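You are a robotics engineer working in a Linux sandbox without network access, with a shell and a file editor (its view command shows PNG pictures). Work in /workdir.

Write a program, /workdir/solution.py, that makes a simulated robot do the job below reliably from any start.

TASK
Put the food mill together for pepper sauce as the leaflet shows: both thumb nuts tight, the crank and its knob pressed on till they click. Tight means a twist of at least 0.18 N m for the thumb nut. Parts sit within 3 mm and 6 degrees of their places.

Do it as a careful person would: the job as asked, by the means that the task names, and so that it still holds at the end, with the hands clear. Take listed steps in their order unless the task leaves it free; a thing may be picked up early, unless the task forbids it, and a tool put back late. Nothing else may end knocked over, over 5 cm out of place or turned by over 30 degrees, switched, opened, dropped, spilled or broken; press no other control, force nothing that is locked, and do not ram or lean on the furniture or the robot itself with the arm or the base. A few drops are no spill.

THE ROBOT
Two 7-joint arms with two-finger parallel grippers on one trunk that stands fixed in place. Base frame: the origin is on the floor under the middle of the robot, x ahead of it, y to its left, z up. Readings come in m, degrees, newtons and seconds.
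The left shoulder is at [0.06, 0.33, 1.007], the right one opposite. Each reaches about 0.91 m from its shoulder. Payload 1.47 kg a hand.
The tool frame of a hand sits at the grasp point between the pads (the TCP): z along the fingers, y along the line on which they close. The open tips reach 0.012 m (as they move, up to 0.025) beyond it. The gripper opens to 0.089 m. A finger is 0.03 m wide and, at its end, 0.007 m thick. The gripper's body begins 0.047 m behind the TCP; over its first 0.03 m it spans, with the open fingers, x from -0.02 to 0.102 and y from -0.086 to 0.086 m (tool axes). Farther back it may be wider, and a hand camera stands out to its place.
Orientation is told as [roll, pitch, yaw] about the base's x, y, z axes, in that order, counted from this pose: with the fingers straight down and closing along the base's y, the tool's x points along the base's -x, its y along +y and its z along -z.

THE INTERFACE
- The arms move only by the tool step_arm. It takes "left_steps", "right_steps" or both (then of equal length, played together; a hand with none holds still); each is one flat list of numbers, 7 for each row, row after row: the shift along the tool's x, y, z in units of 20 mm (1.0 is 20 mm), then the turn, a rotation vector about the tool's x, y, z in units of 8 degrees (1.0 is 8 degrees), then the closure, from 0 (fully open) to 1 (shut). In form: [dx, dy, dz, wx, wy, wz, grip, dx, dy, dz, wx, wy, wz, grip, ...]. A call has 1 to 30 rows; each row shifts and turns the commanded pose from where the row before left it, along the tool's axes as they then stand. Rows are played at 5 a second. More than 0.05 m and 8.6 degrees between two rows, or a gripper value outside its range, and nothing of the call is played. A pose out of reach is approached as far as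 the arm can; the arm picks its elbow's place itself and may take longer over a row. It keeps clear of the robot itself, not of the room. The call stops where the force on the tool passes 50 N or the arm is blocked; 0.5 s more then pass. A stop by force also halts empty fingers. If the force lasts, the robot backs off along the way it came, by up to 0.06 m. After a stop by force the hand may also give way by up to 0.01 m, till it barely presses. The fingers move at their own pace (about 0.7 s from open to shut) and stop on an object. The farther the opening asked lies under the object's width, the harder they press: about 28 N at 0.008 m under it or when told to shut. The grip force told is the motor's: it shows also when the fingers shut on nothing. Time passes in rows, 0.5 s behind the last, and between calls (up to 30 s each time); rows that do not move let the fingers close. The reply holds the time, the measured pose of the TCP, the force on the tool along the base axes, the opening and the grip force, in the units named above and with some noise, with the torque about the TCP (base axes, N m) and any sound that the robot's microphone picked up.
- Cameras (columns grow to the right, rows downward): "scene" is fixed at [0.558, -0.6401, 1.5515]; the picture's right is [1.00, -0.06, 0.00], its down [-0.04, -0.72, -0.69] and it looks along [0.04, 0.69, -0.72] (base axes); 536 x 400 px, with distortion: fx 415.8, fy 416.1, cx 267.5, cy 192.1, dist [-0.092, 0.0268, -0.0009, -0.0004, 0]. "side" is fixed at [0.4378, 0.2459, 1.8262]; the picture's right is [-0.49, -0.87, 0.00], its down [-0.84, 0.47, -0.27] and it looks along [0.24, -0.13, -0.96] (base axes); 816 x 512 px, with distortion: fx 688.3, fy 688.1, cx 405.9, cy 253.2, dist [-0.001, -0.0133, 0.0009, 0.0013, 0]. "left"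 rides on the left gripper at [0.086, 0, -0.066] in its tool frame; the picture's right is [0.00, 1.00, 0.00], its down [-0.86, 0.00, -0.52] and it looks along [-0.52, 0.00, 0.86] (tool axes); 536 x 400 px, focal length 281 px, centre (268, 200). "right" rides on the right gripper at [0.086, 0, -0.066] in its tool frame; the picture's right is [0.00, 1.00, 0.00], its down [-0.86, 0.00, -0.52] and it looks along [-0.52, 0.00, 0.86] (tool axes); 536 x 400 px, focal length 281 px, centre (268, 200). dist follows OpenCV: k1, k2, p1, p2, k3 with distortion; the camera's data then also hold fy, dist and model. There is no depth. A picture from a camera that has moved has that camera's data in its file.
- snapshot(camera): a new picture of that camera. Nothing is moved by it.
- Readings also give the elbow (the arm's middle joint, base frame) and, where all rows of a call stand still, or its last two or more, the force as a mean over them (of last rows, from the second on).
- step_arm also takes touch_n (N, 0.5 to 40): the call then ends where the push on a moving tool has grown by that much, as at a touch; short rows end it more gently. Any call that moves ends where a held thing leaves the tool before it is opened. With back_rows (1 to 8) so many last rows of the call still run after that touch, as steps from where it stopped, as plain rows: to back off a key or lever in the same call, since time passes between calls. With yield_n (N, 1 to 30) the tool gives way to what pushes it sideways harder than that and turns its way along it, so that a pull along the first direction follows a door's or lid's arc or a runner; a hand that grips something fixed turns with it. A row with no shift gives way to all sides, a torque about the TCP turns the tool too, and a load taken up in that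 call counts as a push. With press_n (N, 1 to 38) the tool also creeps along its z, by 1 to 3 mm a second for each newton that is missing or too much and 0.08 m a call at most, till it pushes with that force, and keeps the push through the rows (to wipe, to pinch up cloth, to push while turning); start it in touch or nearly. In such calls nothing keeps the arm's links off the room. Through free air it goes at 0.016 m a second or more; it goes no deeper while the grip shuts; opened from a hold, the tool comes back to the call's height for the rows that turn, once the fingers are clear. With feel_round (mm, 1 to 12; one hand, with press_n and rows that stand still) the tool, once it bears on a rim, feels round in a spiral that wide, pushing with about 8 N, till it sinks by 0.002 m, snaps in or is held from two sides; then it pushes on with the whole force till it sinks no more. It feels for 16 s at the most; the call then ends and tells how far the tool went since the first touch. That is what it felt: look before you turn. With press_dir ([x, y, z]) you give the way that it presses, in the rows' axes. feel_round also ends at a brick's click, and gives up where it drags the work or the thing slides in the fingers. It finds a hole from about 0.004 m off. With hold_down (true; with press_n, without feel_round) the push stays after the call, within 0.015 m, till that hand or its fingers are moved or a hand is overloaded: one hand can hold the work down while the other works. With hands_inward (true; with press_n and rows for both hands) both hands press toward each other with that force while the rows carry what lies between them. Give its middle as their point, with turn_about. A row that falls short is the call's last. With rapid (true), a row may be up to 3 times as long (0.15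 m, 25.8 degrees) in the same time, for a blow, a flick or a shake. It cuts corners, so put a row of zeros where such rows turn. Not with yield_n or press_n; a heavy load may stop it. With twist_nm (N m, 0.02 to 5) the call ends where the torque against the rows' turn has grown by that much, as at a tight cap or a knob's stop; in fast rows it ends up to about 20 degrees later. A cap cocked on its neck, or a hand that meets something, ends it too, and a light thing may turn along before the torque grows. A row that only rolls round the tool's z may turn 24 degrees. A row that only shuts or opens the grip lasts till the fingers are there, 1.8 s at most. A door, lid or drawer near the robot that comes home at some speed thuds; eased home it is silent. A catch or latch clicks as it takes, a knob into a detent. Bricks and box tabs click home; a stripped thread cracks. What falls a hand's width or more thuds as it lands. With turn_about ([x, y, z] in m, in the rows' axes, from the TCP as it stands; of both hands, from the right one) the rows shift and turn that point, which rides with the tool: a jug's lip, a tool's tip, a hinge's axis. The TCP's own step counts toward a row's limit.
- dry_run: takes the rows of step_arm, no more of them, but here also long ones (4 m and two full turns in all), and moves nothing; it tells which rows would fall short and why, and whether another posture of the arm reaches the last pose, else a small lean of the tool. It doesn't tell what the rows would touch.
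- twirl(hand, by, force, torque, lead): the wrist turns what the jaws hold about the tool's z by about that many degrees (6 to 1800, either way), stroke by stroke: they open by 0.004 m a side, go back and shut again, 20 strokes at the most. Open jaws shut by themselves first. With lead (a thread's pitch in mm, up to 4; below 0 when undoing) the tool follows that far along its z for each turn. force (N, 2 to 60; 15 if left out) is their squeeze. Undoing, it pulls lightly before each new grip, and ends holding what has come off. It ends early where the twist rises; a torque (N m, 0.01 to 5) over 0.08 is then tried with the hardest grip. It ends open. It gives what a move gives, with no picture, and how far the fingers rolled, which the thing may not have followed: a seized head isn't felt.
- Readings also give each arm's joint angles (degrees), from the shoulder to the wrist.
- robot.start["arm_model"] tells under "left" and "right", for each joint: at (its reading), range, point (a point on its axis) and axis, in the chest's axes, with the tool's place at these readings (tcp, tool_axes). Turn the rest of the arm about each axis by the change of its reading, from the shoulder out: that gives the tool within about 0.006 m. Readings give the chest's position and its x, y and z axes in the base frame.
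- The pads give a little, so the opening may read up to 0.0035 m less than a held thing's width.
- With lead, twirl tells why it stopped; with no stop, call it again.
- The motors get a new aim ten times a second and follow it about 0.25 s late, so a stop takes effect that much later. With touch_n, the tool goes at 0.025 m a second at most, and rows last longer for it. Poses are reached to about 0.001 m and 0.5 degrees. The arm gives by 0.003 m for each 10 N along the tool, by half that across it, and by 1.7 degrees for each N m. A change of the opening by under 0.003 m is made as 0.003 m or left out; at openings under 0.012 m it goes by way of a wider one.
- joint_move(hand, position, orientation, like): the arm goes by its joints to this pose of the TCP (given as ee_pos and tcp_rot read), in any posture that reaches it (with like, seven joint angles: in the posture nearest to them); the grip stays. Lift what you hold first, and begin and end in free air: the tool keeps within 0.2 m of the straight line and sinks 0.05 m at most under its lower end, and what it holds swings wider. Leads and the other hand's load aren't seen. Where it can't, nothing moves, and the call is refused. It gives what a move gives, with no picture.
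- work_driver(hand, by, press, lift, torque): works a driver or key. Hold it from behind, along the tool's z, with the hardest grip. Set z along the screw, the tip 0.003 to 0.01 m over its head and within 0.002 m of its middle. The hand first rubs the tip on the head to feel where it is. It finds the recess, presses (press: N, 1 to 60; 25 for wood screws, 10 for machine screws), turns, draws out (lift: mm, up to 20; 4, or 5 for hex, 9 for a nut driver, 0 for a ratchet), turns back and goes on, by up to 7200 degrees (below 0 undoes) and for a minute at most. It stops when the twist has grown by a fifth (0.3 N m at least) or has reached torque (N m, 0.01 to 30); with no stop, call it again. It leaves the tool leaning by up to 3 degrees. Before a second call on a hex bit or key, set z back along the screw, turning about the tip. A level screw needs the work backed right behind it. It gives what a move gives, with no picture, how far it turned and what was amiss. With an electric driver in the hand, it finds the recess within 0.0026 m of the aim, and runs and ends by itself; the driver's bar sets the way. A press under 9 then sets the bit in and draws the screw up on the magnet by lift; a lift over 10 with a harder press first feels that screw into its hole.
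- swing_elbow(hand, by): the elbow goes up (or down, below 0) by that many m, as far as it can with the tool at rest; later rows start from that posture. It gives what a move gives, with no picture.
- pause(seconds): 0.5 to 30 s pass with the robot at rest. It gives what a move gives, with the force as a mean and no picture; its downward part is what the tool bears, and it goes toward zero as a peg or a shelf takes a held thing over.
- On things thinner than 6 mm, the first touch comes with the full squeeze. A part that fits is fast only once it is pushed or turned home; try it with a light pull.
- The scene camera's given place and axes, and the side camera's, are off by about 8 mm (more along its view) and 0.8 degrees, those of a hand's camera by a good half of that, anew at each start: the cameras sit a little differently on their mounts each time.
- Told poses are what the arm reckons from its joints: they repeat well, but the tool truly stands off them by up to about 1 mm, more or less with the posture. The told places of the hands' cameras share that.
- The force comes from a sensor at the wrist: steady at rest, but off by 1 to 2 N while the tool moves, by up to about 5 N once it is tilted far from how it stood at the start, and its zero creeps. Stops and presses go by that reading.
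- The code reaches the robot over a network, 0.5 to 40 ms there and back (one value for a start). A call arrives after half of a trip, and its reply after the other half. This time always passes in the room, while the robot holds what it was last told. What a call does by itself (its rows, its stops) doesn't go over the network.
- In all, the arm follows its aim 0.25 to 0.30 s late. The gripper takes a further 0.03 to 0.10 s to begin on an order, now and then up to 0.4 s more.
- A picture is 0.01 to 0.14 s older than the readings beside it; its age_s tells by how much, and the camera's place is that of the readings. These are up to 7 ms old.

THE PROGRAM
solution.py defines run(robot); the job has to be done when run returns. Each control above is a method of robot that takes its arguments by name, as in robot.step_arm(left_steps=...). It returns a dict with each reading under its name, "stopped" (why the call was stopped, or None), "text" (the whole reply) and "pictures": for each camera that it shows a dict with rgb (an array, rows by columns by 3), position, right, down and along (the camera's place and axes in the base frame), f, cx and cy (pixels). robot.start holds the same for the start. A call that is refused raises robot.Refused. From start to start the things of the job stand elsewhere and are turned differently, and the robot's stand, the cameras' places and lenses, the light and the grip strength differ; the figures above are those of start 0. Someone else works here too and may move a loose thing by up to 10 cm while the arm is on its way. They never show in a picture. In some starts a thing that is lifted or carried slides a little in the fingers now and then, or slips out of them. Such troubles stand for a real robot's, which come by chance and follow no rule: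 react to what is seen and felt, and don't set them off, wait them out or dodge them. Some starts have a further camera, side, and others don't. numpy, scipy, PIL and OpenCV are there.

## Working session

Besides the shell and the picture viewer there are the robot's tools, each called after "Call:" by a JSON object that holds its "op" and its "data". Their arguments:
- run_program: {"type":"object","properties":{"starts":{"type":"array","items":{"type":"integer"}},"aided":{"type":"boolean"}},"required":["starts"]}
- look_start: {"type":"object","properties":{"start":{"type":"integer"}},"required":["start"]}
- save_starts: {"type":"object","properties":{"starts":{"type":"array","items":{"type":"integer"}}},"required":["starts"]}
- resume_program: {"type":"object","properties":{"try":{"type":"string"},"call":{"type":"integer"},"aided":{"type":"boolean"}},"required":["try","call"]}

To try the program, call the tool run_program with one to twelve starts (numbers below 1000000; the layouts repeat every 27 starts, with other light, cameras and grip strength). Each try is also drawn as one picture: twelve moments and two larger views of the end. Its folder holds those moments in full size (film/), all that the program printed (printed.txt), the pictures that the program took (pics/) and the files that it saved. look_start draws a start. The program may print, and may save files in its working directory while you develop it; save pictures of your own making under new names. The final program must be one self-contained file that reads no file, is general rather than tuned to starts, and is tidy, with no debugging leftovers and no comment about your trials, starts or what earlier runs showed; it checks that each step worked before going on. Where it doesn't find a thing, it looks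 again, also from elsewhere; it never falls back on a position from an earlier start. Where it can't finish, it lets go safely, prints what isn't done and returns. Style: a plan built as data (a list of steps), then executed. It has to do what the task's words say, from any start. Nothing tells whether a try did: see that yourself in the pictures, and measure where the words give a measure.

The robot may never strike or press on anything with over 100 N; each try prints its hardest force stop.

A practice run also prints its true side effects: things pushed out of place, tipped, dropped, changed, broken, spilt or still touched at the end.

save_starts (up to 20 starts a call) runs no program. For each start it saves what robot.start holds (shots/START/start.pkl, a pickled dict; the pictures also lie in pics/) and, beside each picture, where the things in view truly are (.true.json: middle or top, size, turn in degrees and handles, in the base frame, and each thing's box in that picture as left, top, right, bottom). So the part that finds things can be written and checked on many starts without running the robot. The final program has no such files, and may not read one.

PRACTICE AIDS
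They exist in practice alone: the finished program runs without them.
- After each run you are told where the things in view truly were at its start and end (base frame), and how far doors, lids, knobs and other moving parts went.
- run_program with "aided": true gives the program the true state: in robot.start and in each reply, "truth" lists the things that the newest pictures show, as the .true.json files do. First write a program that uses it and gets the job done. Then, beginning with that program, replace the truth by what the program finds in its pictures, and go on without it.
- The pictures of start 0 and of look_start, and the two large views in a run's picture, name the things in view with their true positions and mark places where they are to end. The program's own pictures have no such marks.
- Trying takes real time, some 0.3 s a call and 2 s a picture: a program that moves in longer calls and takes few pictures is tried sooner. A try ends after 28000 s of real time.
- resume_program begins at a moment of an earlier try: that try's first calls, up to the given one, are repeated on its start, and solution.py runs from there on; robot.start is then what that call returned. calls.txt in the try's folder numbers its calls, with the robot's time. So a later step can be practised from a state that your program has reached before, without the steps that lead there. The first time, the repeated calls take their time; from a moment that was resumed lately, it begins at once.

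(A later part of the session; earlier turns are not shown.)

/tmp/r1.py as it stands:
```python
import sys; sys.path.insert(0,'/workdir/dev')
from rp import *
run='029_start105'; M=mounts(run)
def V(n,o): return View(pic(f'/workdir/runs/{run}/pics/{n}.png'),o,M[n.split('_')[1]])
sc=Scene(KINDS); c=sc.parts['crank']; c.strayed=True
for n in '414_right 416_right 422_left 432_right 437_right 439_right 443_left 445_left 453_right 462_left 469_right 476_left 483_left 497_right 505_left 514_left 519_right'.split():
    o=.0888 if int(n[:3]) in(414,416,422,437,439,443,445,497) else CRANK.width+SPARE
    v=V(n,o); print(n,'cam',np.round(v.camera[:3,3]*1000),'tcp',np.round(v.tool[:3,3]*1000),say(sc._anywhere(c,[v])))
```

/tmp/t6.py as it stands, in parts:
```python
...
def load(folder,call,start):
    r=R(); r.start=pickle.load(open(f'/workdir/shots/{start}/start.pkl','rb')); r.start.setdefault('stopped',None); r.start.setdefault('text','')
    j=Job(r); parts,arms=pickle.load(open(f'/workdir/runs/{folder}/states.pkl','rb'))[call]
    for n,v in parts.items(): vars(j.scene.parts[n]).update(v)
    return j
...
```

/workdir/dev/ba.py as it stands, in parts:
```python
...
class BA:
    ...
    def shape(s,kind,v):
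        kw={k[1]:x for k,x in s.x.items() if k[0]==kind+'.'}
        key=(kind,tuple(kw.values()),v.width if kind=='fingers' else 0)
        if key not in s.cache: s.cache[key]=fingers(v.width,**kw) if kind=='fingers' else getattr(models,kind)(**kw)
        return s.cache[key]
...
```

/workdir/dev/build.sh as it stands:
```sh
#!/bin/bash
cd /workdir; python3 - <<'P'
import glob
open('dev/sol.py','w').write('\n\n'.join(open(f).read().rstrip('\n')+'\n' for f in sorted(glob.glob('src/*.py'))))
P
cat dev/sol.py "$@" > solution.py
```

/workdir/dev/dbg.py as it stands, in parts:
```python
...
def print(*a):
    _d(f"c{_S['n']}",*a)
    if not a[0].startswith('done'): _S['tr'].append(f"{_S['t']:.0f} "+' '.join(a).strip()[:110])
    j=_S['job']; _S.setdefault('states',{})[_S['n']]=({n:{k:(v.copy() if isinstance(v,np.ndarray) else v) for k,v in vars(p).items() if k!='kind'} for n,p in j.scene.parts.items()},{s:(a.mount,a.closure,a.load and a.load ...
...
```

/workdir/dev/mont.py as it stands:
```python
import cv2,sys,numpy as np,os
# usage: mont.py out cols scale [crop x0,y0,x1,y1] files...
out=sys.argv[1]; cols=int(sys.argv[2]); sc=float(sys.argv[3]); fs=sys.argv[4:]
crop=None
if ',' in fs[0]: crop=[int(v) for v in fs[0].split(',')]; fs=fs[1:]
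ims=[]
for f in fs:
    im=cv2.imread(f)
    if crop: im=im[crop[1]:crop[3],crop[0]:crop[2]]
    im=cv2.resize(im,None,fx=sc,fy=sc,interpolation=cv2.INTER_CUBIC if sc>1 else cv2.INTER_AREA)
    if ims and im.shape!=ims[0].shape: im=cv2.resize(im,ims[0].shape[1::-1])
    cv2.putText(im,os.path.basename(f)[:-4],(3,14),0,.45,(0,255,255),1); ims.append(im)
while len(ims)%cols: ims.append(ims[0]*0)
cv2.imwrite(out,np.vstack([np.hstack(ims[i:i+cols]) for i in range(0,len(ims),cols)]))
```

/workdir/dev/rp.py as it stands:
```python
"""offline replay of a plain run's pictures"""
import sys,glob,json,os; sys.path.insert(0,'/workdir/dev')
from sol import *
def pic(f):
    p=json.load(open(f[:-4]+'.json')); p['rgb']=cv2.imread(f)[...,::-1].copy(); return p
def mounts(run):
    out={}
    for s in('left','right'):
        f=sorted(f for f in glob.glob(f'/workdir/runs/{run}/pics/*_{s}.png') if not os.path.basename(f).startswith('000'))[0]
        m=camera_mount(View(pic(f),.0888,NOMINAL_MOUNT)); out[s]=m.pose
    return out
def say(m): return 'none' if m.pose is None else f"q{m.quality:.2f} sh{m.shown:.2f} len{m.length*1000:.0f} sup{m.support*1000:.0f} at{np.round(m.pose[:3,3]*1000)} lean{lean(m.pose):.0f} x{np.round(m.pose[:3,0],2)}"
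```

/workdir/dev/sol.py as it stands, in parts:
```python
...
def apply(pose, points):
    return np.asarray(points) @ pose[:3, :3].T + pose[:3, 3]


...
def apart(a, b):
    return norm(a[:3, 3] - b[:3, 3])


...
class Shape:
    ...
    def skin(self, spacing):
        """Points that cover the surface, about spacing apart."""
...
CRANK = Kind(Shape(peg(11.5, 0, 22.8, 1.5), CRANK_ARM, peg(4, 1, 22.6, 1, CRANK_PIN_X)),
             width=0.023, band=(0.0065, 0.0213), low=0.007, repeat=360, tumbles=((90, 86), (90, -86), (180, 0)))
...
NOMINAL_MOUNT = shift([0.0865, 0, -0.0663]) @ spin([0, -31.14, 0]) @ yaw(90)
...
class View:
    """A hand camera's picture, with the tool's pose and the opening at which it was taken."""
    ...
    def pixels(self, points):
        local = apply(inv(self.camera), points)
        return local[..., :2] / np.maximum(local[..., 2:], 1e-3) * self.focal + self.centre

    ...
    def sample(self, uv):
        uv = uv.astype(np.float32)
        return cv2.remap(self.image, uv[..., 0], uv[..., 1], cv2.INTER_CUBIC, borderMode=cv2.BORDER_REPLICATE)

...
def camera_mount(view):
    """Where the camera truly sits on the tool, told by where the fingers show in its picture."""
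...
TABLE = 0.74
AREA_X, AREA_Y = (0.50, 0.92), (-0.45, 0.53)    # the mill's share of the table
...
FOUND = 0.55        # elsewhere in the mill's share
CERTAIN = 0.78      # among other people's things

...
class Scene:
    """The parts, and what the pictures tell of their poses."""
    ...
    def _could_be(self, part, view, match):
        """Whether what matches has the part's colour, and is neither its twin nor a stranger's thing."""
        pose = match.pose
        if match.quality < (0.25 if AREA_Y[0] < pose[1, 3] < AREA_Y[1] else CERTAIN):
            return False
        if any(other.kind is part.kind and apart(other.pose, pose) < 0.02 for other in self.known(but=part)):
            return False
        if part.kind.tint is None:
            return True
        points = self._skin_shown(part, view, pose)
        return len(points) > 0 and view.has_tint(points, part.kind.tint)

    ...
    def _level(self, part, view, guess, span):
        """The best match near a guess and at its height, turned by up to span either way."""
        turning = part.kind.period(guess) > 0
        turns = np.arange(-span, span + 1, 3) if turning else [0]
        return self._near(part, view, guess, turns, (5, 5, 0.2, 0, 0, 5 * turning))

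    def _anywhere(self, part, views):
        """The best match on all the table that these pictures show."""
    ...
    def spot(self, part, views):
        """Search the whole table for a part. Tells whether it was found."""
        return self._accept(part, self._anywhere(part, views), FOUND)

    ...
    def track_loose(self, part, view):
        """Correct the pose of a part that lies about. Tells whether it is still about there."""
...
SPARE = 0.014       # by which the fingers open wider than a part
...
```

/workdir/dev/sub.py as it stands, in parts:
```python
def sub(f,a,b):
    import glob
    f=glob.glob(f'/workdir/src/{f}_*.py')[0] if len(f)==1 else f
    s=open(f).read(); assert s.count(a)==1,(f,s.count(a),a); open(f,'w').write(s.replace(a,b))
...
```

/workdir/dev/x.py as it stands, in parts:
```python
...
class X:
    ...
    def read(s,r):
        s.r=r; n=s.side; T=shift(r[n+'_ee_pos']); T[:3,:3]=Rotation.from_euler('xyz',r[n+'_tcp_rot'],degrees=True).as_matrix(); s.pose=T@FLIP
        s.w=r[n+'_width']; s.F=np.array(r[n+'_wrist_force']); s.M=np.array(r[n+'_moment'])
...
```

```bash
cd /workdir; head -4 runs/029_start110/printed.txt; sed -n 18,45p runs/029_start110/calls.txt | tr '\n' ';'; cd runs/029_start110/pics; ls *.png | grep -v ^000 | head -12 | tr '\n' ' '; python3 /workdir/dev/mont.py /tmp/m110.png 4 0.7 $(ls *.png | grep -v ^000 | head -10 | tail -8)
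```

```text
done: find the parts
  trouble: the fingers have no hold on the sieve disc
  trouble: the sieve disc needs another grip
done: put the sieve disc into the bowl
18 58.8 s step_arm;19 58.8 s snapshot;20 60.0 s step_arm;21 62.3 s step_arm;22 63.5 s step_arm;23 64.5 s step_arm;24 65.6 s step_arm;25 67.6 s step_arm;26 68.8 s step_arm;27 70.4 s step_arm;28 70.4 s snapshot;29 72.0 s step_arm;30 73.8 s step_arm;31 77.1 s step_arm;32 80.8 s step_arm;33 81.9 s step_arm;34 82.9 s step_arm;35 82.9 s snapshot;36 84.2 s step_arm;37 87.5 s step_arm;38 88.5 s step_arm;39 90.8 s step_arm;40 91.8 s step_arm;41 93.0 s step_arm;42 93.0 s snapshot;43 96.9 s step_arm;44 100.3 s step_arm;45 101.8 s step_arm;006_right.png 009_right.png 014_left.png 016_left.png 018_left.png 023_left.png 034_left.png 043_right.png 052_right.png 057_left.png 067_left.png 071_left.png 
```

View /tmp/m110.png

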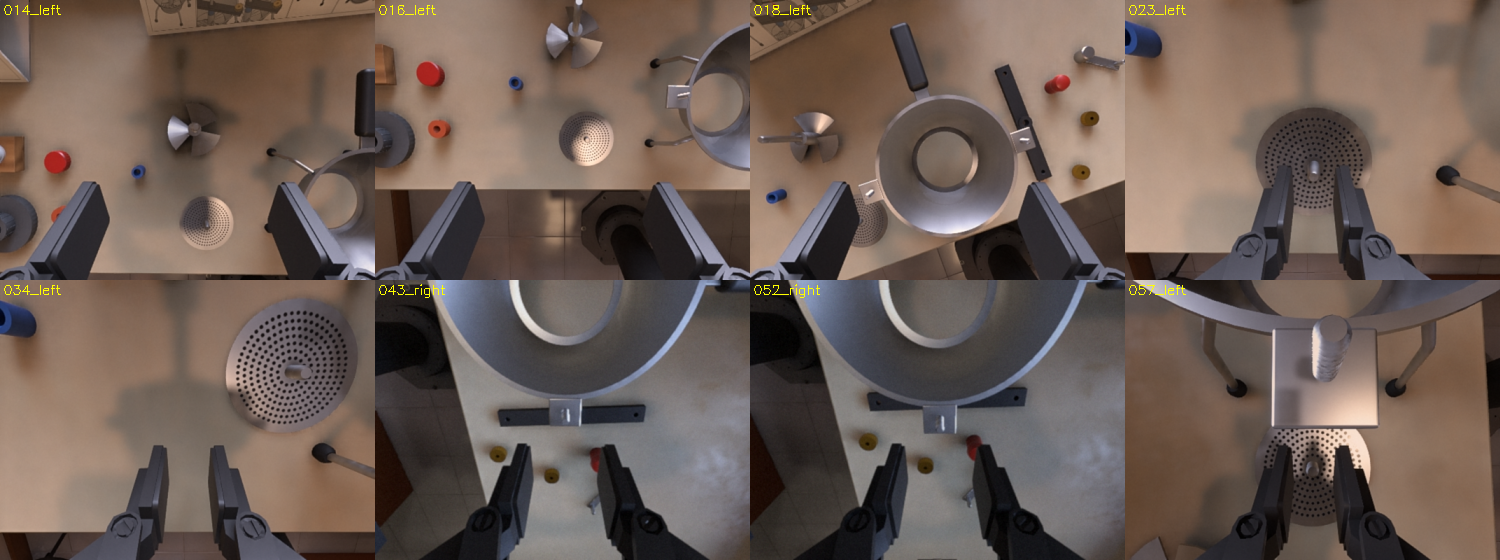

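```bash
cd /workdir; cat > /tmp/r2.py <<'P'
import sys; sys.path.insert(0,'/workdir/dev')
from rp import *
for s in range(100,112):
    run=f'029_start{s}'
    fs=sorted(f for f in glob.glob(f'/workdir/runs/{run}/pics/*_right.png') if not os.path.basename(f).startswith('000'))
    m=camera_mount(View(pic(fs[0]),.0888,NOMINAL_MOUNT)).pose
    v=View(pic(fs[1]),.0888,m); xs=np.arange(.44,.56,.001)
    P=np.array([[[x,y,TABLE] for x in xs] for y in np.linspace(-.28,-.12,20)])
    prof=v.sample(v.pixels(P)).mean(0); g=norm(np.diff(prof,axis=0),axis=1)
    print(s,round(xs[g.argmax()],3),end='; ')
P
python3 /tmp/r2.py; echo; python3 - <<'P'
import json,glob
N=('sieve disc','mill paddle','spacer sleeve','cross bar','thumb nut','mill crank','crank knob')
m=[]
for f in glob.glob('/workdir/shots/*/pics/*.true.json'):
    T=json.load(open(f)); T=T if isinstance(T,list) else next(v for v in T.values() if isinstance(v,list))
    m+=[t['centre'][0] for t in T if t['name'] in N]
print(len(m),min(m),max(m))
P
cat dev/sub.py
```

```text
100 0.499; 101 0.501; 102 0.5; 103 0.501; 104 0.5; 105 0.499; 106 0.501; 107 0.499; 108 0.5; 109 0.499; 110 0.5; 111 0.5; 
864 0.533 0.825
def sub(f,a,b):
    import glob
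    f=glob.glob(f'/workdir/src/{f}_*.py')[0] if len(f)==1 else f
    s=open(f).read(); assert s.count(a)==1,(f,s.count(a),a); open(f,'w').write(s.replace(a,b))
def span(f,a,b,new):
    import glob
    f=glob.glob(f'/workdir/src/{f}_*.py')[0] if len(f)==1 else f
    s=open(f).read(); i=s.index(a); j=s.index(b,i+1) if b else len(s); open(f,'w').write(s[:i]+new+s[j:])
```

```bash
cd /workdir; python3 - <<'P'
import sys; sys.path.insert(0,'dev')
from sub import *
sub('d','''        """Whether what matches has the part's colour, and is neither its twin nor a stranger's thing."""
        pose = match.pose
        if match.quality < (0.25 if AREA_Y[0] < pose[1, 3] < AREA_Y[1] else CERTAIN):
            return False
''','''        """Whether what matches is over the table, has the part's colour, and isn't its twin or a stranger's thing."""
        pose = match.pose
        if match.quality < 0.25:
            return False
        x, y, _ = apply(pose, part.kind.shape.skin(0.009)).mean(0)
        in_share = x > AREA_X[0] + 0.01 and AREA_Y[0] < y < AREA_Y[1]
        if x < AREA_X[0] or not (in_share or match.quality >= CERTAIN):
            return False
''')
sub('d',"CERTAIN = 0.78      # among other people's things","CERTAIN = 0.78      # among other people's things, or on the table's edge")
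P
bash dev/build.sh
cat >> /tmp/r1.py <<'P'
print('--- track')
for a,b in(('437_right','453_right'),('497_right','505_left'),('514_left','519_right')):
    c.pose=None; c.pose=sc._anywhere(c,[V(a,.0888 if a!='514_left' else CRANK.width+SPARE)]).pose
    v=V(b,CRANK.width+SPARE); print(b,say(sc._level(c,v,c.pose,24)),sc.track_loose(c,v),np.round(c.pose[:3,3]*1000))
P
python3 /tmp/r1.py | tail -13 | cut -c1-190
cat > /tmp/r3.py <<'P'
import sys; sys.path.insert(0,'/workdir/dev')
from rp import *
import importlib.util
from multiprocessing import Pool
spec=importlib.util.spec_from_file_location('old','/workdir/runs/029_start100/solution.py'); old=importlib.util.module_from_spec(spec); sys.modules['old']=old; spec.loader.exec_module(old)
import sol
def one(s):
    run=f'029_start{s}'; M=mounts(run)
    fs=sorted(f for f in glob.glob(f'/workdir/runs/{run}/pics/*.png') if not os.path.basename(f).startswith('000'))[:5]
    out=[]
    for mod in(old,sol):
        vs=[mod.View(pic(f),.0888,M[f[:-4].split('_')[-1]]) for f in fs]; sc=mod.Scene(mod.KINDS)
        out.append([p.pose if sc.spot(p,vs) else None for p in sc.parts.values()])
    return s,[None if a is None or b is None else round(apart(a,b)*1000,1) for a,b in zip(*out)]
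with Pool(4) as P:
    for r in P.map(one,range(100,112)): print(r[0],*r[1])
P
python3 /tmp/r3.py
```

```text
453_right cam [727. -48. 867.] tcp [649. -74. 820.] q0.55 sh0.59 len227 sup21 at[549. -22. 763.] lean180 x[-0.98  0.18 -0.  ]
462_left cam [ 478. -136.  854.] tcp [493. -37. 821.] none
469_right cam [604.   0. 860.] tcp [518.  -3. 820.] none
476_left cam [ 515. -145.  854.] tcp [499. -45. 821.] q0.52 sh0.64 len306 sup15 at[728. 299. 740.] lean0 x[-0.45 -0.89  0.  ]
483_left cam [576. 505. 869.] tcp [482. 503. 820.] none
497_right cam [ 639. -197. 1095.] tcp [ 590. -200. 1014.] q0.64 sh1.00 len476 sup136 at[608. -24. 751.] lean90 x[ 0.29 -0.96 -0.07]
505_left cam [663.  -6. 920.] tcp [626. -20. 822.] q0.37 sh0.87 len339 sup-86 at[716.  65. 751.] lean90 x[ 0.55  0.83 -0.07]
514_left cam [691. -60. 911.] tcp [651. -63. 813.] q0.57 sh0.73 len325 sup43 at[634. -64. 752.] lean90 x[ 0.02 -1.   -0.07]
519_right cam [741. -59. 867.] tcp [658. -63. 820.] q0.42 sh0.93 len420 sup-68 at[634. -63. 752.] lean90 x[ 0.01 -1.   -0.07]
--- track
453_right q0.46 sh0.93 len419 sup-33 at[607. -24. 752.] lean90 x[ 0.27 -0.96 -0.07] True [607. -24. 752.]
505_left q0.64 sh0.70 len310 sup84 at[607. -24. 752.] lean90 x[ 0.28 -0.96 -0.07] True [607. -24. 752.]
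519_right q0.42 sh0.93 len420 sup-68 at[634. -63. 752.] lean90 x[ 0.01 -1.   -0.07] True [634. -63. 752.]
Still running in the background as job /tmp/bash_jobs.1000/67d73e422a1e (pid 9967).
```

```bash
J=/tmp/bash_jobs.1000/67d73e422a1e; ls $J; tail -14 $J/stdout | cut -c1-150; cat $J/stderr | tail; nproc; ps -eo pid,pcpu,etime,cmd | grep r3.py | head; cd /workdir; md5sum solution.py; grep -n "in_share" src/*.py
```

```text
pid
rc
stderr
stdout
waiter
505_left q0.64 sh0.70 len310 sup84 at[607. -24. 752.] lean90 x[ 0.28 -0.96 -0.07] True [607. -24. 752.]
519_right q0.42 sh0.93 len420 sup-68 at[634. -63. 752.] lean90 x[ 0.01 -1.   -0.07] True [634. -63. 752.]
100 0.0 0.0 0.0 0.0 0.0 0.0 0.0 0.0 0.0
101 0.0 0.0 0.0 0.0 0.0 0.0 0.0 0.0 0.0
102 0.0 0.0 0.0 0.0 0.0 0.0 0.0 0.0 0.0
103 0.0 0.0 0.0 0.0 0.0 0.0 0.0 0.0 0.0
104 0.0 0.0 0.0 0.0 0.0 0.0 0.0 0.0 0.0
105 0.0 0.0 0.0 0.0 0.0 0.0 0.0 0.0 0.0
106 0.0 0.0 0.0 0.0 0.0 0.0 0.0 0.0 0.0
107 0.0 0.0 0.0 0.0 0.0 0.0 0.0 0.0 0.0
108 0.0 0.0 0.0 0.0 0.0 0.0 0.0 0.0 0.0
109 0.0 0.0 0.0 0.0 0.0 0.0 0.0 0.0 0.0
110 0.0 0.0 0.0 0.0 0.0 0.0 0.0 0.0 0.0
111 0.0 0.0 0.0 0.0 0.0 0.0 0.0 0.0 0.0
2
10019  0.0       00:00 grep r3.py
a483adebfeba5adb263ba5840df8577a  solution.py
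src/d_scene.py:100:        in_share = x > AREA_X[0] + 0.01 and AREA_Y[0] < y < AREA_Y[1]
src/d_scene.py:101:        if x < AREA_X[0] or not (in_share or match.quality >= CERTAIN):
```

```bash
cd /workdir; rm -rf /tmp/src_v6; cp -r src /tmp/src_v6; bash dev/build.sh dev/dbg.py; python3 -c "import ast;ast.parse(open('solution.py').read())"
```

```text
(no output)
```

Call:
{"op": "run_program", "data": {"starts": [66,67,68,69,70,71,72,73], "aided": true}}

```text
start 66: the program ran to its end; ended at 612 s after 370 calls; force stops 0; side effects: none; picture: runs/030_start66/film.png
truly, at the start (base frame, m): food mill bowl middle [0.723, 0.091, 0.815], turned -93.0 degrees; sieve disc middle [0.64, 0.287, 0.751], turned -167.0 degrees; mill paddle middle [0.824, 0.288, 0.799], turned -100.0 degrees; spacer sleeve middle [0.535, 0.363, 0.751], turned 147.0 degrees; cross bar middle [0.698, -0.076, 0.748], turned -7.0 degrees; thumb nut middle [0.683, -0.203, 0.748], turned 152.0 degrees; thumb nut middle [0.576, -0.228, 0.748], turned 163.0 degrees; mill crank middle [0.764, -0.21, 0.751], turned -109.0 degrees; crank knob middle [0.676, -0.143, 0.759], turned -175.0 degrees; gift box left front ear middle [0.57, -0.551, 0.741], turned to -0.0 degrees (shut 90.0, open 0.0); gift box front wall middle [0.569, -0.661, 0.741], turned to 0.0 degrees (shut 90.0, open 0.0); gift box right front ear middle [0.57, -0.772, 0.741], turned to -0.0 degrees (shut 90.0, open 0.0)
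truly, at the end (base frame, m): food mill bowl middle [0.724, 0.091, 0.815], turned -92.0 degrees; sieve disc middle [0.676, 0.094, 0.811], turned -167.0 degrees; mill paddle middle [0.676, 0.095, 0.861], turned -100.0 degrees; spacer sleeve middle [0.677, 0.094, 0.858], turned 140.0 degrees; cross bar middle [0.676, 0.094, 0.879], turned 88.0 degrees; thumb nut middle [0.672, -0.003, 0.889], turned -171.0 degrees; thumb nut middle [0.678, 0.189, 0.889], turned -164.0 degrees; mill crank middle [0.675, 0.064, 0.915], turned -93.0 degrees; crank knob middle [0.673, 0.031, 0.929], turned 176.0 degrees; rubber bung middle [0.618, 0.549, 0.753], turned 180.0 degrees; gift box left front ear middle [0.57, -0.551, 0.741], turned to -0.0 degrees (shut 90.0, open 0.0); gift box left inner wall middle [0.649, -0.479, 0.741], turned to -0.0 degrees (shut 90.0, open 0.0); gift box left wall top middle [0.649, -0.51, 0.741], turned to -0.0 degrees (shut 90.0, open 0.0); gift box left outer wall middle [0.649, -0.541, 0.741], turned to -0.0 degrees (shut 90.0, open 0.0); jar lid middle [0.598, 0.659, 0.757], turned 180.0 degrees; airlock cap middle [0.713, 0.564, 0.748], turned 180.0 degrees
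truly, parts that move: gift box left front ear turns from 90 (shut) to 0 (open) degrees: -0 at the start, -0 to -0 on the way, -0 at the end; gift box front wall turns from 90 (shut) to 0 (open) degrees: 0 at the start, 0 to 0 on the way, 0 at the end; gift box right front ear turns from 90 (shut) to 0 (open) degrees: -0 at the start, -0 to -0 on the way, -0 at the end; gift box left inner wall turns from 90 (shut) to 0 (open) degrees: -0 at the start, -0 to -0 on the way, -0 at the end; gift box left wall top turns from 90 (shut) to 0 (open) degrees: -0 at the start, -0 to -0 on the way, -0 at the end; gift box left outer wall turns from 90 (shut) to 0 (open) degrees: -0 at the start, -0 to -0 on the way, -0 at the end; gift box left back ear turns from 90 (shut) to 0 (open) degrees: 0 at the start, 0 to 0 on the way, 0 at the end; gift box left lid wing turns from 90 (shut) to 0 (open) degrees: 0 at the start, 0 to 0 on the way, 0 at the end
612 The food mill is put together. cpu 66s

start 67: the program ran to its end; ended at 535 s after 337 calls; force stops 0; side effects: none; picture: runs/030_start67/film.png
truly, at the start (base frame, m): food mill bowl middle [0.694, 0.102, 0.815], turned -92.0 degrees; sieve disc middle [0.572, 0.309, 0.751], turned -178.0 degrees; mill paddle middle [0.771, 0.324, 0.799], turned -112.0 degrees; spacer sleeve middle [0.665, 0.349, 0.751], turned -171.0 degrees; cross bar middle [0.655, -0.068, 0.748], turned 6.0 degrees; thumb nut middle [0.538, -0.127, 0.748], turned 155.0 degrees; thumb nut middle [0.556, -0.225, 0.748], turned -163.0 degrees; mill crank middle [0.632, -0.209, 0.751], turned -107.0 degrees; crank knob middle [0.824, -0.065, 0.759], turned 169.0 degrees
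truly, at the end (base frame, m): food mill bowl middle [0.693, 0.101, 0.815], turned -95.0 degrees; sieve disc middle [0.645, 0.106, 0.811], turned 178.0 degrees; mill paddle middle [0.645, 0.107, 0.861], turned -95.0 degrees; spacer sleeve middle [0.646, 0.107, 0.858], turned -173.0 degrees; cross bar middle [0.644, 0.106, 0.879], turned 85.0 degrees; thumb nut middle [0.653, 0.201, 0.889], turned -180.0 degrees; thumb nut middle [0.635, 0.01, 0.889], turned -167.0 degrees; mill crank middle [0.643, 0.076, 0.915], turned -94.0 degrees; crank knob middle [0.64, 0.043, 0.929], turned 168.0 degrees; gift box left front ear middle [0.57, -0.551, 0.741], turned to -0.0 degrees (shut 90.0, open 0.0); rubber bung middle [0.618, 0.549, 0.753], turned 180.0 degrees; gift box left inner wall middle [0.649, -0.479, 0.741], turned to -0.0 degrees (shut 90.0, open 0.0); gift box left wall top middle [0.649, -0.51, 0.741], turned to -0.0 degrees (shut 90.0, open 0.0); gift box left outer wall middle [0.649, -0.541, 0.741], turned to -0.0 degrees (shut 90.0, open 0.0); jar lid middle [0.598, 0.659, 0.757], turned 180.0 degrees; airlock cap middle [0.713, 0.564, 0.748], turned 180.0 degrees
truly, parts that move: gift box left front ear turns from 90 (shut) to 0 (open) degrees: -0 at the start, -0 to -0 on the way, -0 at the end; gift box left inner wall turns from 90 (shut) to 0 (open) degrees: -0 at the start, -0 to -0 on the way, -0 at the end; gift box left wall top turns from 90 (shut) to 0 (open) degrees: -0 at the start, -0 to -0 on the way, -0 at the end; gift box left outer wall turns from 90 (shut) to 0 (open) degrees: -0 at the start, -0 to -0 on the way, -0 at the end; gift box front wall turns from 90 (shut) to 0 (open) degrees: 0 at the start, 0 to 0 on the way, 0 at the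 end; gift box left back ear turns from 90 (shut) to 0 (open) degrees: 0 at the start, 0 to 0 on the way, 0 at the end
83 trouble: the paddle isn't where it was
535 The food mill is put together. cpu 74s

start 68: the program ran to its end; ended at 621 s after 367 calls; force stops 0; side effects: none; picture: runs/030_start68/film.png
truly, at the start (base frame, m): food mill bowl middle [0.751, 0.101, 0.815], turned -96.0 degrees; sieve disc middle [0.576, 0.319, 0.751], turned -174.0 degrees; mill paddle middle [0.748, 0.309, 0.799], turned -75.0 degrees; spacer sleeve middle [0.742, 0.431, 0.751], turned -155.0 degrees; cross bar middle [0.711, -0.074, 0.748], turned -8.0 degrees; thumb nut middle [0.548, -0.102, 0.748], turned -180.0 degrees; thumb nut middle [0.603, -0.206, 0.748], turned -143.0 degrees; mill crank middle [0.741, -0.224, 0.751], turned -87.0 degrees; crank knob middle [0.686, -0.172, 0.759], turned -152.0 degrees
truly, at the end (base frame, m): food mill bowl middle [0.744, 0.103, 0.815], turned -99.0 degrees; sieve disc middle [0.697, 0.111, 0.811], turned -176.0 degrees; mill paddle middle [0.697, 0.111, 0.861], turned -100.0 degrees; spacer sleeve middle [0.697, 0.111, 0.858], turned -173.0 degrees; cross bar middle [0.696, 0.111, 0.879], turned -99.0 degrees; thumb nut middle [0.711, 0.205, 0.889], turned -151.0 degrees; thumb nut middle [0.68, 0.016, 0.889], turned -136.0 degrees; mill crank middle [0.692, 0.081, 0.915], turned -100.0 degrees; crank knob middle [0.686, 0.048, 0.929], turned -153.0 degrees; rubber bung middle [0.618, 0.549, 0.753], turned 180.0 degrees; gift box left front ear middle [0.57, -0.551, 0.741], turned to -0.0 degrees (shut 90.0, open 0.0); gift box left inner wall middle [0.649, -0.479, 0.741], turned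 to -0.0 degrees (shut 90.0, open 0.0); gift box left wall top middle [0.649, -0.51, 0.741], turned to -0.0 degrees (shut 90.0, open 0.0); gift box left outer wall middle [0.649, -0.541, 0.741], turned to -0.0 degrees (shut 90.0, open 0.0); jar lid middle [0.598, 0.659, 0.757], turned 180.0 degrees; airlock cap middle [0.713, 0.564, 0.748], turned 180.0 degrees
truly, parts that move: gift box left front ear turns from 90 (shut) to 0 (open) degrees: -0 at the start, -0 to -0 on the way, -0 at the end; gift box left inner wall turns from 90 (shut) to 0 (open) degrees: -0 at the start, -0 to -0 on the way, -0 at the end; gift box left wall top turns from 90 (shut) to 0 (open) degrees: -0 at the start, -0 to -0 on the way, -0 at the end; gift box left outer wall turns from 90 (shut) to 0 (open) degrees: -0 at the start, -0 to -0 on the way, -0 at the end; gift box front wall turns from 90 (shut) to 0 (open) degrees: 0 at the start, 0 to 0 on the way, 0 at the end; gift box left back ear turns from 90 (shut) to 0 (open) degrees: 0 at the start, 0 to 0 on the way, 0 at the end; gift box left lid wing turns from 90 (shut) to 0 (open) degrees: 0 at the start, 0 to 0 on the way, 0 at the end
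621 The food mill is put together. cpu 64s

start 69: the program ran to its end; ended at 591 s after 360 calls; force stops 0; side effects: none; picture: runs/030_start69/film.png
truly, at the start (base frame, m): food mill bowl middle [0.694, 0.097, 0.815], turned -89.0 degrees; sieve disc middle [0.579, 0.336, 0.751], turned -179.0 degrees; mill paddle middle [0.732, 0.29, 0.799], turned -89.0 degrees; spacer sleeve middle [0.694, 0.371, 0.751], turned 171.0 degrees; cross bar middle [0.719, -0.055, 0.748], turned -2.0 degrees; thumb nut middle [0.56, -0.127, 0.748], turned -166.0 degrees; thumb nut middle [0.537, -0.214, 0.748], turned -162.0 degrees; mill crank middle [0.66, -0.141, 0.751], turned -92.0 degrees; crank knob middle [0.825, -0.153, 0.759], turned -170.0 degrees; gift box left front ear middle [0.57, -0.551, 0.741], turned to -0.0 degrees (shut 90.0, open 0.0); gift box front wall middle [0.569, -0.661, 0.741], turned to 0.0 degrees (shut 90.0, open 0.0); gift box right front ear middle [0.57, -0.772, 0.741], turned to -0.0 degrees (shut 90.0, open 0.0); gift box left outer wall middle [0.649, -0.541, 0.741], turned to -0.0 degrees (shut 90.0, open 0.0); gift box middle [0.649, -0.661, 0.741], turned -90.0 degrees
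truly, at the end (base frame, m): food mill bowl middle [0.693, 0.097, 0.815], turned -91.0 degrees; sieve disc middle [0.644, 0.097, 0.811], turned -178.0 degrees; mill paddle middle [0.644, 0.098, 0.861], turned -89.0 degrees; spacer sleeve middle [0.645, 0.098, 0.858], turned 171.0 degrees; cross bar middle [0.643, 0.098, 0.879], turned 89.0 degrees; thumb nut middle [0.645, 0.194, 0.889], turned 21.0 degrees; thumb nut middle [0.642, 0.002, 0.889], turned -147.0 degrees; mill crank middle [0.644, 0.067, 0.915], turned -91.0 degrees; crank knob middle [0.643, 0.034, 0.929], turned -172.0 degrees; rubber bung middle [0.618, 0.549, 0.753], turned 180.0 degrees; gift box left front ear middle [0.57, -0.551, 0.741], turned to -0.0 degrees (shut 90.0, open 0.0); gift box left inner wall middle [0.649, -0.479, 0.741], turned to -0.0 degrees (shut 90.0, open 0.0); gift box left wall top middle [0.649, -0.51, 0.741], turned to -0.0 degrees (shut 90.0, open 0.0); gift box left outer wall middle [0.649, -0.541, 0.741], turned to -0.0 degrees (shut 90.0, open 0.0); jar lid middle [0.598, 0.659, 0.757], turned 180.0 degrees; airlock cap middle [0.713, 0.564, 0.748], turned 180.0 degrees
truly, parts that move: gift box left front ear turns from 90 (shut) to 0 (open) degrees: -0 at the start, -0 to -0 on the way, -0 at the end; gift box front wall turns from 90 (shut) to 0 (open) degrees: 0 at the start, 0 to 0 on the way, 0 at the end; gift box right front ear turns from 90 (shut) to 0 (open) degrees: -0 at the start, -0 to -0 on the way, -0 at the end; gift box left outer wall turns from 90 (shut) to 0 (open) degrees: -0 at the start, -0 to -0 on the way, -0 at the end; gift box left inner wall turns from 90 (shut) to 0 (open) degrees: -0 at the start, -0 to -0 on the way, -0 at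 the end; gift box left wall top turns from 90 (shut) to 0 (open) degrees: -0 at the start, -0 to -0 on the way, -0 at the end; gift box left back ear turns from 90 (shut) to 0 (open) degrees: 0 at the start, 0 to 0 on the way, 0 at the end; gift box left lid wing turns from 90 (shut) to 0 (open) degrees: 0 at the start, 0 to 0 on the way, 0 at the end
183 trouble: the left nut slipped out of the fingers
591 The food mill is put together. cpu 82s

start 70: the program ran to its end; ended at 555 s after 352 calls; force stops 0; side effects: none; picture: runs/030_start70/film.png
truly, at the start (base frame, m): food mill bowl middle [0.689, 0.098, 0.815], turned -81.0 degrees; sieve disc middle [0.576, 0.306, 0.751], turned 179.0 degrees; mill paddle middle [0.758, 0.319, 0.799], turned -73.0 degrees; spacer sleeve middle [0.69, 0.429, 0.751], turned 177.0 degrees; cross bar middle [0.706, -0.075, 0.748], turned -1.0 degrees; thumb nut middle [0.563, -0.143, 0.748], turned 156.0 degrees; thumb nut middle [0.694, -0.26, 0.748], turned 170.0 degrees; mill crank middle [0.649, -0.162, 0.751], turned -74.0 degrees; crank knob middle [0.815, -0.173, 0.759], turned 150.0 degrees; gift box left front ear middle [0.57, -0.551, 0.741], turned to -0.0 degrees (shut 90.0, open 0.0); gift box front wall middle [0.569, -0.661, 0.741], turned to 0.0 degrees (shut 90.0, open 0.0)
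truly, at the end (base frame, m): food mill bowl middle [0.693, 0.099, 0.815], turned -88.0 degrees; sieve disc middle [0.645, 0.098, 0.811], turned -152.0 degrees; mill paddle middle [0.645, 0.099, 0.861], turned -88.0 degrees; spacer sleeve middle [0.646, 0.099, 0.858], turned 162.0 degrees; cross bar middle [0.645, 0.098, 0.879], turned 92.0 degrees; thumb nut middle [0.641, 0.194, 0.889], turned -180.0 degrees; thumb nut middle [0.647, 0.002, 0.889], turned -163.0 degrees; mill crank middle [0.646, 0.068, 0.915], turned -88.0 degrees; crank knob middle [0.647, 0.035, 0.929], turned 151.0 degrees; rubber bung middle [0.618, 0.549, 0.753], turned 180.0 degrees; gift box left front ear middle [0.57, -0.551, 0.741], turned to -0.0 degrees (shut 90.0, open 0.0); gift box left inner wall middle [0.649, -0.479, 0.741], turned to -0.0 degrees (shut 90.0, open 0.0); gift box left wall top middle [0.649, -0.51, 0.741], turned to -0.0 degrees (shut 90.0, open 0.0); gift box left outer wall middle [0.649, -0.541, 0.741], turned to -0.0 degrees (shut 90.0, open 0.0); jar lid middle [0.598, 0.659, 0.757], turned 180.0 degrees; airlock cap middle [0.713, 0.564, 0.748], turned 180.0 degrees
truly, parts that move: gift box left front ear turns from 90 (shut) to 0 (open) degrees: -0 at the start, -0 to -0 on the way, -0 at the end; gift box front wall turns from 90 (shut) to 0 (open) degrees: 0 at the start, 0 to 0 on the way, 0 at the end; gift box left inner wall turns from 90 (shut) to 0 (open) degrees: -0 at the start, -0 to -0 on the way, -0 at the end; gift box left wall top turns from 90 (shut) to 0 (open) degrees: -0 at the start, -0 to -0 on the way, -0 at the end; gift box left outer wall turns from 90 (shut) to 0 (open) degrees: -0 at the start, -0 to -0 on the way, -0 at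 the end; gift box left back ear turns from 90 (shut) to 0 (open) degrees: 0 at the start, 0 to 0 on the way, 0 at the end; gift box left lid wing turns from 90 (shut) to 0 (open) degrees: 0 at the start, 0 to 0 on the way, 0 at the end
66 trouble: the fingers have no hold on the sieve disc
72 trouble: the sieve disc needs another grip
555 The food mill is put together. cpu 63s

start 71: the program ran to its end; ended at 433 s after 250 calls; force stops 0; side effects: none; picture: runs/030_start71/film.png
truly, at the start (base frame, m): food mill bowl middle [0.745, 0.093, 0.815], turned -90.0 degrees; sieve disc middle [0.594, 0.283, 0.751], turned 178.0 degrees; mill paddle middle [0.76, 0.295, 0.799], turned -107.0 degrees; spacer sleeve middle [0.749, 0.405, 0.751], turned 151.0 degrees; cross bar middle [0.7, -0.056, 0.748], turned 0.0 degrees; thumb nut middle [0.543, -0.09, 0.748], turned 171.0 degrees; thumb nut middle [0.551, -0.225, 0.748], turned 167.0 degrees; mill crank middle [0.649, -0.206, 0.751], turned -94.0 degrees; crank knob middle [0.73, -0.143, 0.759], turned 163.0 degrees
truly, at the end (base frame, m): food mill bowl middle [0.745, 0.093, 0.815], turned -90.0 degrees; sieve disc middle [0.696, 0.093, 0.811], turned 178.0 degrees; mill paddle middle [0.696, 0.092, 0.861], turned -90.0 degrees; spacer sleeve middle [0.741, 0.164, 0.751], turned -159.0 degrees; cross bar middle [0.7, -0.056, 0.748], turned 0.0 degrees; thumb nut middle [0.543, -0.09, 0.748], turned 171.0 degrees; thumb nut middle [0.551, -0.225, 0.748], turned 167.0 degrees; mill crank middle [0.649, -0.206, 0.751], turned -94.0 degrees; crank knob middle [0.73, -0.143, 0.759], turned 163.0 degrees; gift box left front ear middle [0.57, -0.551, 0.741], turned to -0.0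 degrees (shut 90.0, open 0.0); rubber bung middle [0.618, 0.549, 0.753], turned 180.0 degrees; gift box left inner wall middle [0.649, -0.479, 0.741], turned to -0.0 degrees (shut 90.0, open 0.0); gift box left wall top middle [0.649, -0.51, 0.741], turned to -0.0 degrees (shut 90.0, open 0.0); gift box left outer wall middle [0.649, -0.541, 0.741], turned to -0.0 degrees (shut 90.0, open 0.0); jar lid middle [0.598, 0.659, 0.757], turned 180.0 degrees; airlock cap middle [0.713, 0.564, 0.748], turned 180.0 degrees
truly, parts that move: gift box left front ear turns from 90 (shut) to 0 (open) degrees: -0 at the start, -0 to -0 on the way, -0 at the end; gift box left inner wall turns from 90 (shut) to 0 (open) degrees: -0 at the start, -0 to -0 on the way, -0 at the end; gift box left wall top turns from 90 (shut) to 0 (open) degrees: -0 at the start, -0 to -0 on the way, -0 at the end; gift box left outer wall turns from 90 (shut) to 0 (open) degrees: -0 at the start, -0 to -0 on the way, -0 at the end; gift box front wall turns from 90 (shut) to 0 (open) degrees: 0 at the start, 0 to 0 on the way, 0 at the end; gift box left back ear turns from 90 (shut) to 0 (open) degrees: 0 at the start, 0 to 0 on the way, 0 at the end
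138 trouble: no hand gets at the sleeve where it lies
164 trouble: no hand gets at the sleeve where it lies
194 trouble: no hand gets at the sleeve where it lies
220 trouble: no hand gets at the sleeve where it lies
248 trouble: no hand gets at the sleeve where it lies
280 trouble: no hand gets at the sleeve where it lies
306 trouble: no hand gets at the sleeve where it lies
332 trouble: no hand gets at the sleeve where it lies
364 trouble: no hand gets at the sleeve where it lies
390 trouble: no hand gets at the sleeve where it lies
423 trouble: no hand gets at the sleeve where it lies
433 not done: put the sleeve on the shaft; put the cross bar on; start the left thumb nut; tighten the left thumb  cpu 97s

start 72: the program ran to its end; ended at 602 s after 366 calls; force stops 0; side effects: none; picture: runs/030_start72/film.png
truly, at the start (base frame, m): food mill bowl middle [0.705, 0.097, 0.815], turned -81.0 degrees; sieve disc middle [0.595, 0.294, 0.751], turned 180.0 degrees; mill paddle middle [0.758, 0.314, 0.799], turned -100.0 degrees; spacer sleeve middle [0.65, 0.406, 0.751], turned -157.0 degrees; cross bar middle [0.644, -0.082, 0.748], turned 0.0 degrees; thumb nut middle [0.547, -0.131, 0.748], turned -173.0 degrees; thumb nut middle [0.578, -0.229, 0.748], turned 164.0 degrees; mill crank middle [0.657, -0.168, 0.751], turned -84.0 degrees; crank knob middle [0.78, -0.137, 0.759], turned -163.0 degrees
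truly, at the end (base frame, m): food mill bowl middle [0.707, 0.095, 0.815], turned -80.0 degrees; sieve disc middle [0.659, 0.086, 0.811], turned 180.0 degrees; mill paddle middle [0.659, 0.086, 0.861], turned -81.0 degrees; spacer sleeve middle [0.659, 0.087, 0.858], turned -158.0 degrees; cross bar middle [0.659, 0.087, 0.879], turned -80.0 degrees; thumb nut middle [0.642, 0.181, 0.889], turned -143.0 degrees; thumb nut middle [0.674, -0.008, 0.889], turned 177.0 degrees; mill crank middle [0.664, 0.056, 0.915], turned -81.0 degrees; crank knob middle [0.67, 0.023, 0.929], turned -161.0 degrees; gift box left front ear middle [0.57, -0.551, 0.741], turned to -0.0 degrees (shut 90.0, open 0.0); rubber bung middle [0.618, 0.549, 0.753], turned 180.0 degrees; gift box left inner wall middle [0.649, -0.479, 0.741], turned to -0.0 degrees (shut 90.0, open 0.0); gift box left wall top middle [0.649, -0.51, 0.741], turned to -0.0 degrees (shut 90.0, open 0.0); gift box left outer wall middle [0.649, -0.541, 0.741], turned to -0.0 degrees (shut 90.0, open 0.0); jar lid middle [0.598, 0.659, 0.757], turned 180.0 degrees; airlock cap middle [0.713, 0.564, 0.748], turned 180.0 degrees
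truly, parts that move: gift box left front ear turns from 90 (shut) to 0 (open) degrees: -0 at the start, -0 to -0 on the way, -0 at the end; gift box left inner wall turns from 90 (shut) to 0 (open) degrees: -0 at the start, -0 to -0 on the way, -0 at the end; gift box left wall top turns from 90 (shut) to 0 (open) degrees: -0 at the start, -0 to -0 on the way, -0 at the end; gift box left outer wall turns from 90 (shut) to 0 (open) degrees: -0 at the start, -0 to -0 on the way, -0 at the end; gift box front wall turns from 90 (shut) to 0 (open) degrees: 0 at the start, 0 to 0 on the way, 0 at the end; gift box left back ear turns from 90 (shut) to 0 (open) degrees: 0 at the start, 0 to 0 on the way, 0 at the end
82 trouble: the paddle isn't where it was
602 The food mill is put together. cpu 77s

start 73: the program ran to its end; ended at 679 s after 399 calls; force stops 0; side effects: none; picture: runs/030_start73/film.png
truly, at the start (base frame, m): food mill bowl middle [0.712, 0.096, 0.815], turned -83.0 degrees; sieve disc middle [0.576, 0.34, 0.751], turned 179.0 degrees; mill paddle middle [0.75, 0.307, 0.799], turned -71.0 degrees; spacer sleeve middle [0.699, 0.403, 0.751], turned 150.0 degrees; cross bar middle [0.634, -0.078, 0.748], turned -4.0 degrees; thumb nut middle [0.642, -0.138, 0.748], turned -173.0 degrees; thumb nut middle [0.569, -0.169, 0.748], turned 170.0 degrees; mill crank middle [0.651, -0.215, 0.751], turned -63.0 degrees; crank knob middle [0.772, -0.186, 0.759], turned 162.0 degrees
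truly, at the end (base frame, m): food mill bowl middle [0.71, 0.095, 0.815], turned -81.0 degrees; sieve disc middle [0.663, 0.088, 0.811], turned -180.0 degrees; mill paddle middle [0.662, 0.088, 0.861], turned -82.0 degrees; spacer sleeve middle [0.663, 0.088, 0.858], turned 150.0 degrees; cross bar middle [0.662, 0.089, 0.879], turned -82.0 degrees; thumb nut middle [0.676, -0.007, 0.889], turned 180.0 degrees; thumb nut middle [0.647, 0.183, 0.889], turned -154.0 degrees; mill crank middle [0.667, 0.058, 0.915], turned -82.0 degrees; crank knob middle [0.671, 0.025, 0.929], turned 162.0 degrees; rubber bung middle [0.618, 0.549, 0.753], turned -180.0 degrees; gift box left front ear middle [0.571, -0.55, 0.741], turned to -0.0 degrees (shut 90.0, open 0.0); gift box left inner wall middle [0.649, -0.479, 0.741], turned to -0.0 degrees (shut 90.0, open 0.0); gift box left wall top middle [0.649, -0.51, 0.741], turned to -0.0 degrees (shut 90.0, open 0.0); gift box left outer wall middle [0.649, -0.541, 0.741], turned to -0.0 degrees (shut 90.0, open 0.0); jar lid middle [0.598, 0.659, 0.757], turned -180.0 degrees; airlock cap middle [0.713, 0.564, 0.748], turned 180.0 degrees
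truly, parts that move: gift box left front ear turns from 90 (shut) to 0 (open) degrees: -0 at the start, -0 to -0 on the way, -0 at the end; gift box left inner wall turns from 90 (shut) to 0 (open) degrees: -0 at the start, -0 to -0 on the way, -0 at the end; gift box left wall top turns from 90 (shut) to 0 (open) degrees: -0 at the start, -0 to -0 on the way, -0 at the end; gift box left outer wall turns from 90 (shut) to 0 (open) degrees: -0 at the start, -0 to -0 on the way, -0 at the end; gift box front wall turns from 90 (shut) to 0 (open) degrees: 0 at the start, 0 to 0 on the way, 0 at the end; gift box left back ear turns from 90 (shut) to 0 (open) degrees: 0 at the start, 0 to 0 on the way, 0 at the end; gift box left lid wing turns from 90 (shut) to 0 (open) degrees: 0 at the start, 0 to 0 on the way, 0 at the end
144 trouble: the cross bar slipped out of the fingers
191 trouble: the cross bar slipped out of the fingers
679 The food mill is put together. cpu 83s
```

```bash
cd /workdir; bash dev/build.sh; python3 dev/ev.py 030 | cut -c1-150; grep -v "^[0-9]*   c" runs/030_start71/dbg.txt | sed -n 1,48p | cut -c1-150
```

```text
030_start66 612 c369 The food mill is put together. | spot:0.76(crank) oose:0.79(crank) held:0.5(crank) mill:0.62(bowl) tted:0.64(knob)
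    past seat l:13 r:17
030_start67 535 c336 The food mill is put together. | spot:0.7(addle) oose:0.57(addle) held:0.68( disc) mill:0.6(bowl) tted:0.66(knob)
    past seat l:15 r:16
030_start68 621 c366 The food mill is put together. | spot:0.8(crank) oose:0.76(crank) held:0.73(t nut) mill:0.64(bowl) tted:0.58(knob)
    past seat l:13 r:13
030_start69 591 c359 The food mill is put together. | spot:0.7(t nut) oose:0.65(t nut) held:0.74(t nut) mill:0.67(bowl) tted:0.61(knob)
    past seat l:14 r:15
030_start70 555 c351 The food mill is put together. | spot:0.73(addle) oose:0.58(addle) held:0.68(t nut) mill:0.54(bowl) tted:0.53(knob)
    past seat l:16 r:18
030_start71 433 c249 not done: put the sleeve on the | spot:0.72(leeve) oose:0.75(addle) held:0.63( disc) mill:0.68(bowl) tted:0.7(addle)
    past seat
030_start72 602 c365 The food mill is put together. | spot:0.84(addle) oose:0.79(crank) held:0.68( disc) mill:0.62(bowl) tted:0.67(knob)
    past seat l:13 r:18
030_start73 679 c398 The food mill is put together. | spot:0.81(crank) oose:0.78(crank) held:0.74( disc) mill:0.72(bowl) tted:0.65(knob)
    past seat l:14 r:38
23   v4 spot bowl q0.83/0.98 e[0.5 0.1 -0.3] a-0.1 14.4s
23   v4 spot cross bar q0.95/1.00 e[-0.3 -0.2 0.4] a0.4 5.2s
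23   v4 spot paddle q0.75/1.00 e[1.0 0.3 -0.0] a-0.7 2.6s
23   v4 spot sieve disc q0.88/1.00 e[1.1 0.5 0.4] 0.5s
23   v4 spot left nut q1.00/1.00 e[0.6 -0.6 -0.1] 0.6s
23   v4 spot right nut q0.95/1.00 e[0.8 0.7 -0.1] 0.6s
23   v4 spot knob q0.91/1.00 e[1.2 -0.6 0.3] 0.7s
23   v4 spot sleeve q0.94/1.00 e[1.5 0.9 -0.0] 0.7s
23   v4 spot crank q0.81/1.00 e[0.1 0.9 0.4] a-1.5 4.4s
23 c15 done: find the parts
23 take sieve disc left tilt15>15 az0>0 from[595 284 740] to[697 93 799] lean0>0 cost0.1
59   v5 track_loose sieve disc q0.85/0.82 e[0.6 0.1 0.1] 0.1s
68   v6 track_held sieve disc q0.66/0.73 e[0.7 0.3 -1.0] lean0.6/1 0.2s
68   v6 track_mill bowl q0.78/0.62 e[-0.2 0.3 -0.6] a-0.2 0.2s
70   v7 track_held sieve disc q0.63/0.73 e[0.5 0.1 -0.7] 0.1s
70   v7 track_mill bowl q0.77/0.65 e[-0.4 0.4 -0.4] a-0.2 0.2s
76   v8 track_held sieve disc q0.84/0.73 e[1.0 0.6 -1.4] 0.2s
76   v8 track_mill bowl q-1.00/-1.00  0.0s
79   v9 track_mill bowl q0.68/0.32 e[-0.5 -0.1 -0.1] a-0.7 0.3s
79   v9 track_fitted sieve disc q0.85/0.83 e[1.7 0.6 -0.1] 0.1s
79 c31 done: put the sieve disc into the bowl
79 take paddle left tilt15>15 az-18>-1 from[761 295 740] to[697 94 802] lean0>0 cost0.3
83   v10 track_loose paddle q0.75/0.99 e[0.9 0.1 0.0] a-0.3 0.2s
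97   v11 track_held paddle q0.74/0.70 e[1.5 0.7 0.8] a-0.5 lean0.3/1 0.2s
97   v11 track_mill bowl q0.77/0.59 e[-0.2 0.2 -0.6] a-0.2 0.3s
98   v12 track_held paddle q0.76/0.70 e[1.9 -0.0 0.9] a-0.0 0.2s
98   v12 track_mill bowl q0.74/0.58 e[-0.1 0.4 -0.5] a-0.2 0.2s
101   v13 track_held paddle q0.69/0.70 e[1.7 0.8 0.8] a0.5 0.2s
101   v13 track_mill bowl q0.74/0.53 e[-0.2 0.3 -0.5] a-0.2 0.2s
104   v14 track_mill bowl q0.78/0.60 e[-0.1 0.2 -0.4] a-0.2 0.3s
104   v14 track_fitted paddle q0.70/0.99 e[1.4 0.7 -0.2] a0.3 0.2s
104 c49 done: put the paddle on the disc's pin
104 take sleeve left tilt15>15 az0>0 from[750 406 740] to[697 93 847] lean0>0 cost0.1
110   v15 track_loose sleeve q0.94/1.00 e[1.0 0.7 -0.1] 0.1s
120 c58   trouble: the sleeve slipped out of the fingers
138   v20 spot sleeve q0.85/1.00 e[1.3 1.0 -0.5] lean90.0/90 4.3s
138 c73   trouble: no hand gets at the sleeve where it lies
164   v25 spot sleeve q0.84/1.00 e[0.9 0.7 -0.5] lean90.0/90 4.3s
164 c89   trouble: no hand gets at the sleeve where it lies
180   v26 track_mill bowl q0.77/0.53 e[-0.3 0.0 -0.5] a-0.2 0.3s
180   v26 spot_at_seat sleeve q0.25/0.84 e[-43.4 -71.8 107.0] lean0.0/90 0.1s
194   v31 spot sleeve q0.86/1.00 e[1.2 1.2 -0.5] lean90.0/90 4.4s
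194 c107   trouble: no hand gets at the sleeve where it lies
220   v36 spot sleeve q0.84/1.00 e[1.0 0.3 -0.5] lean90.0/90 4.3s
220 c123   trouble: no hand gets at the sleeve where it lies
248   v41 spot sleeve q0.77/1.00 e[0.7 0.7 -0.5] lean90.0/90 4.5s
248 c140   trouble: no hand gets at the sleeve where it lies
265   v42 track_mill bowl q0.77/0.53 e[-0.2 0.2 -0.6] a-0.2 0.3s
```

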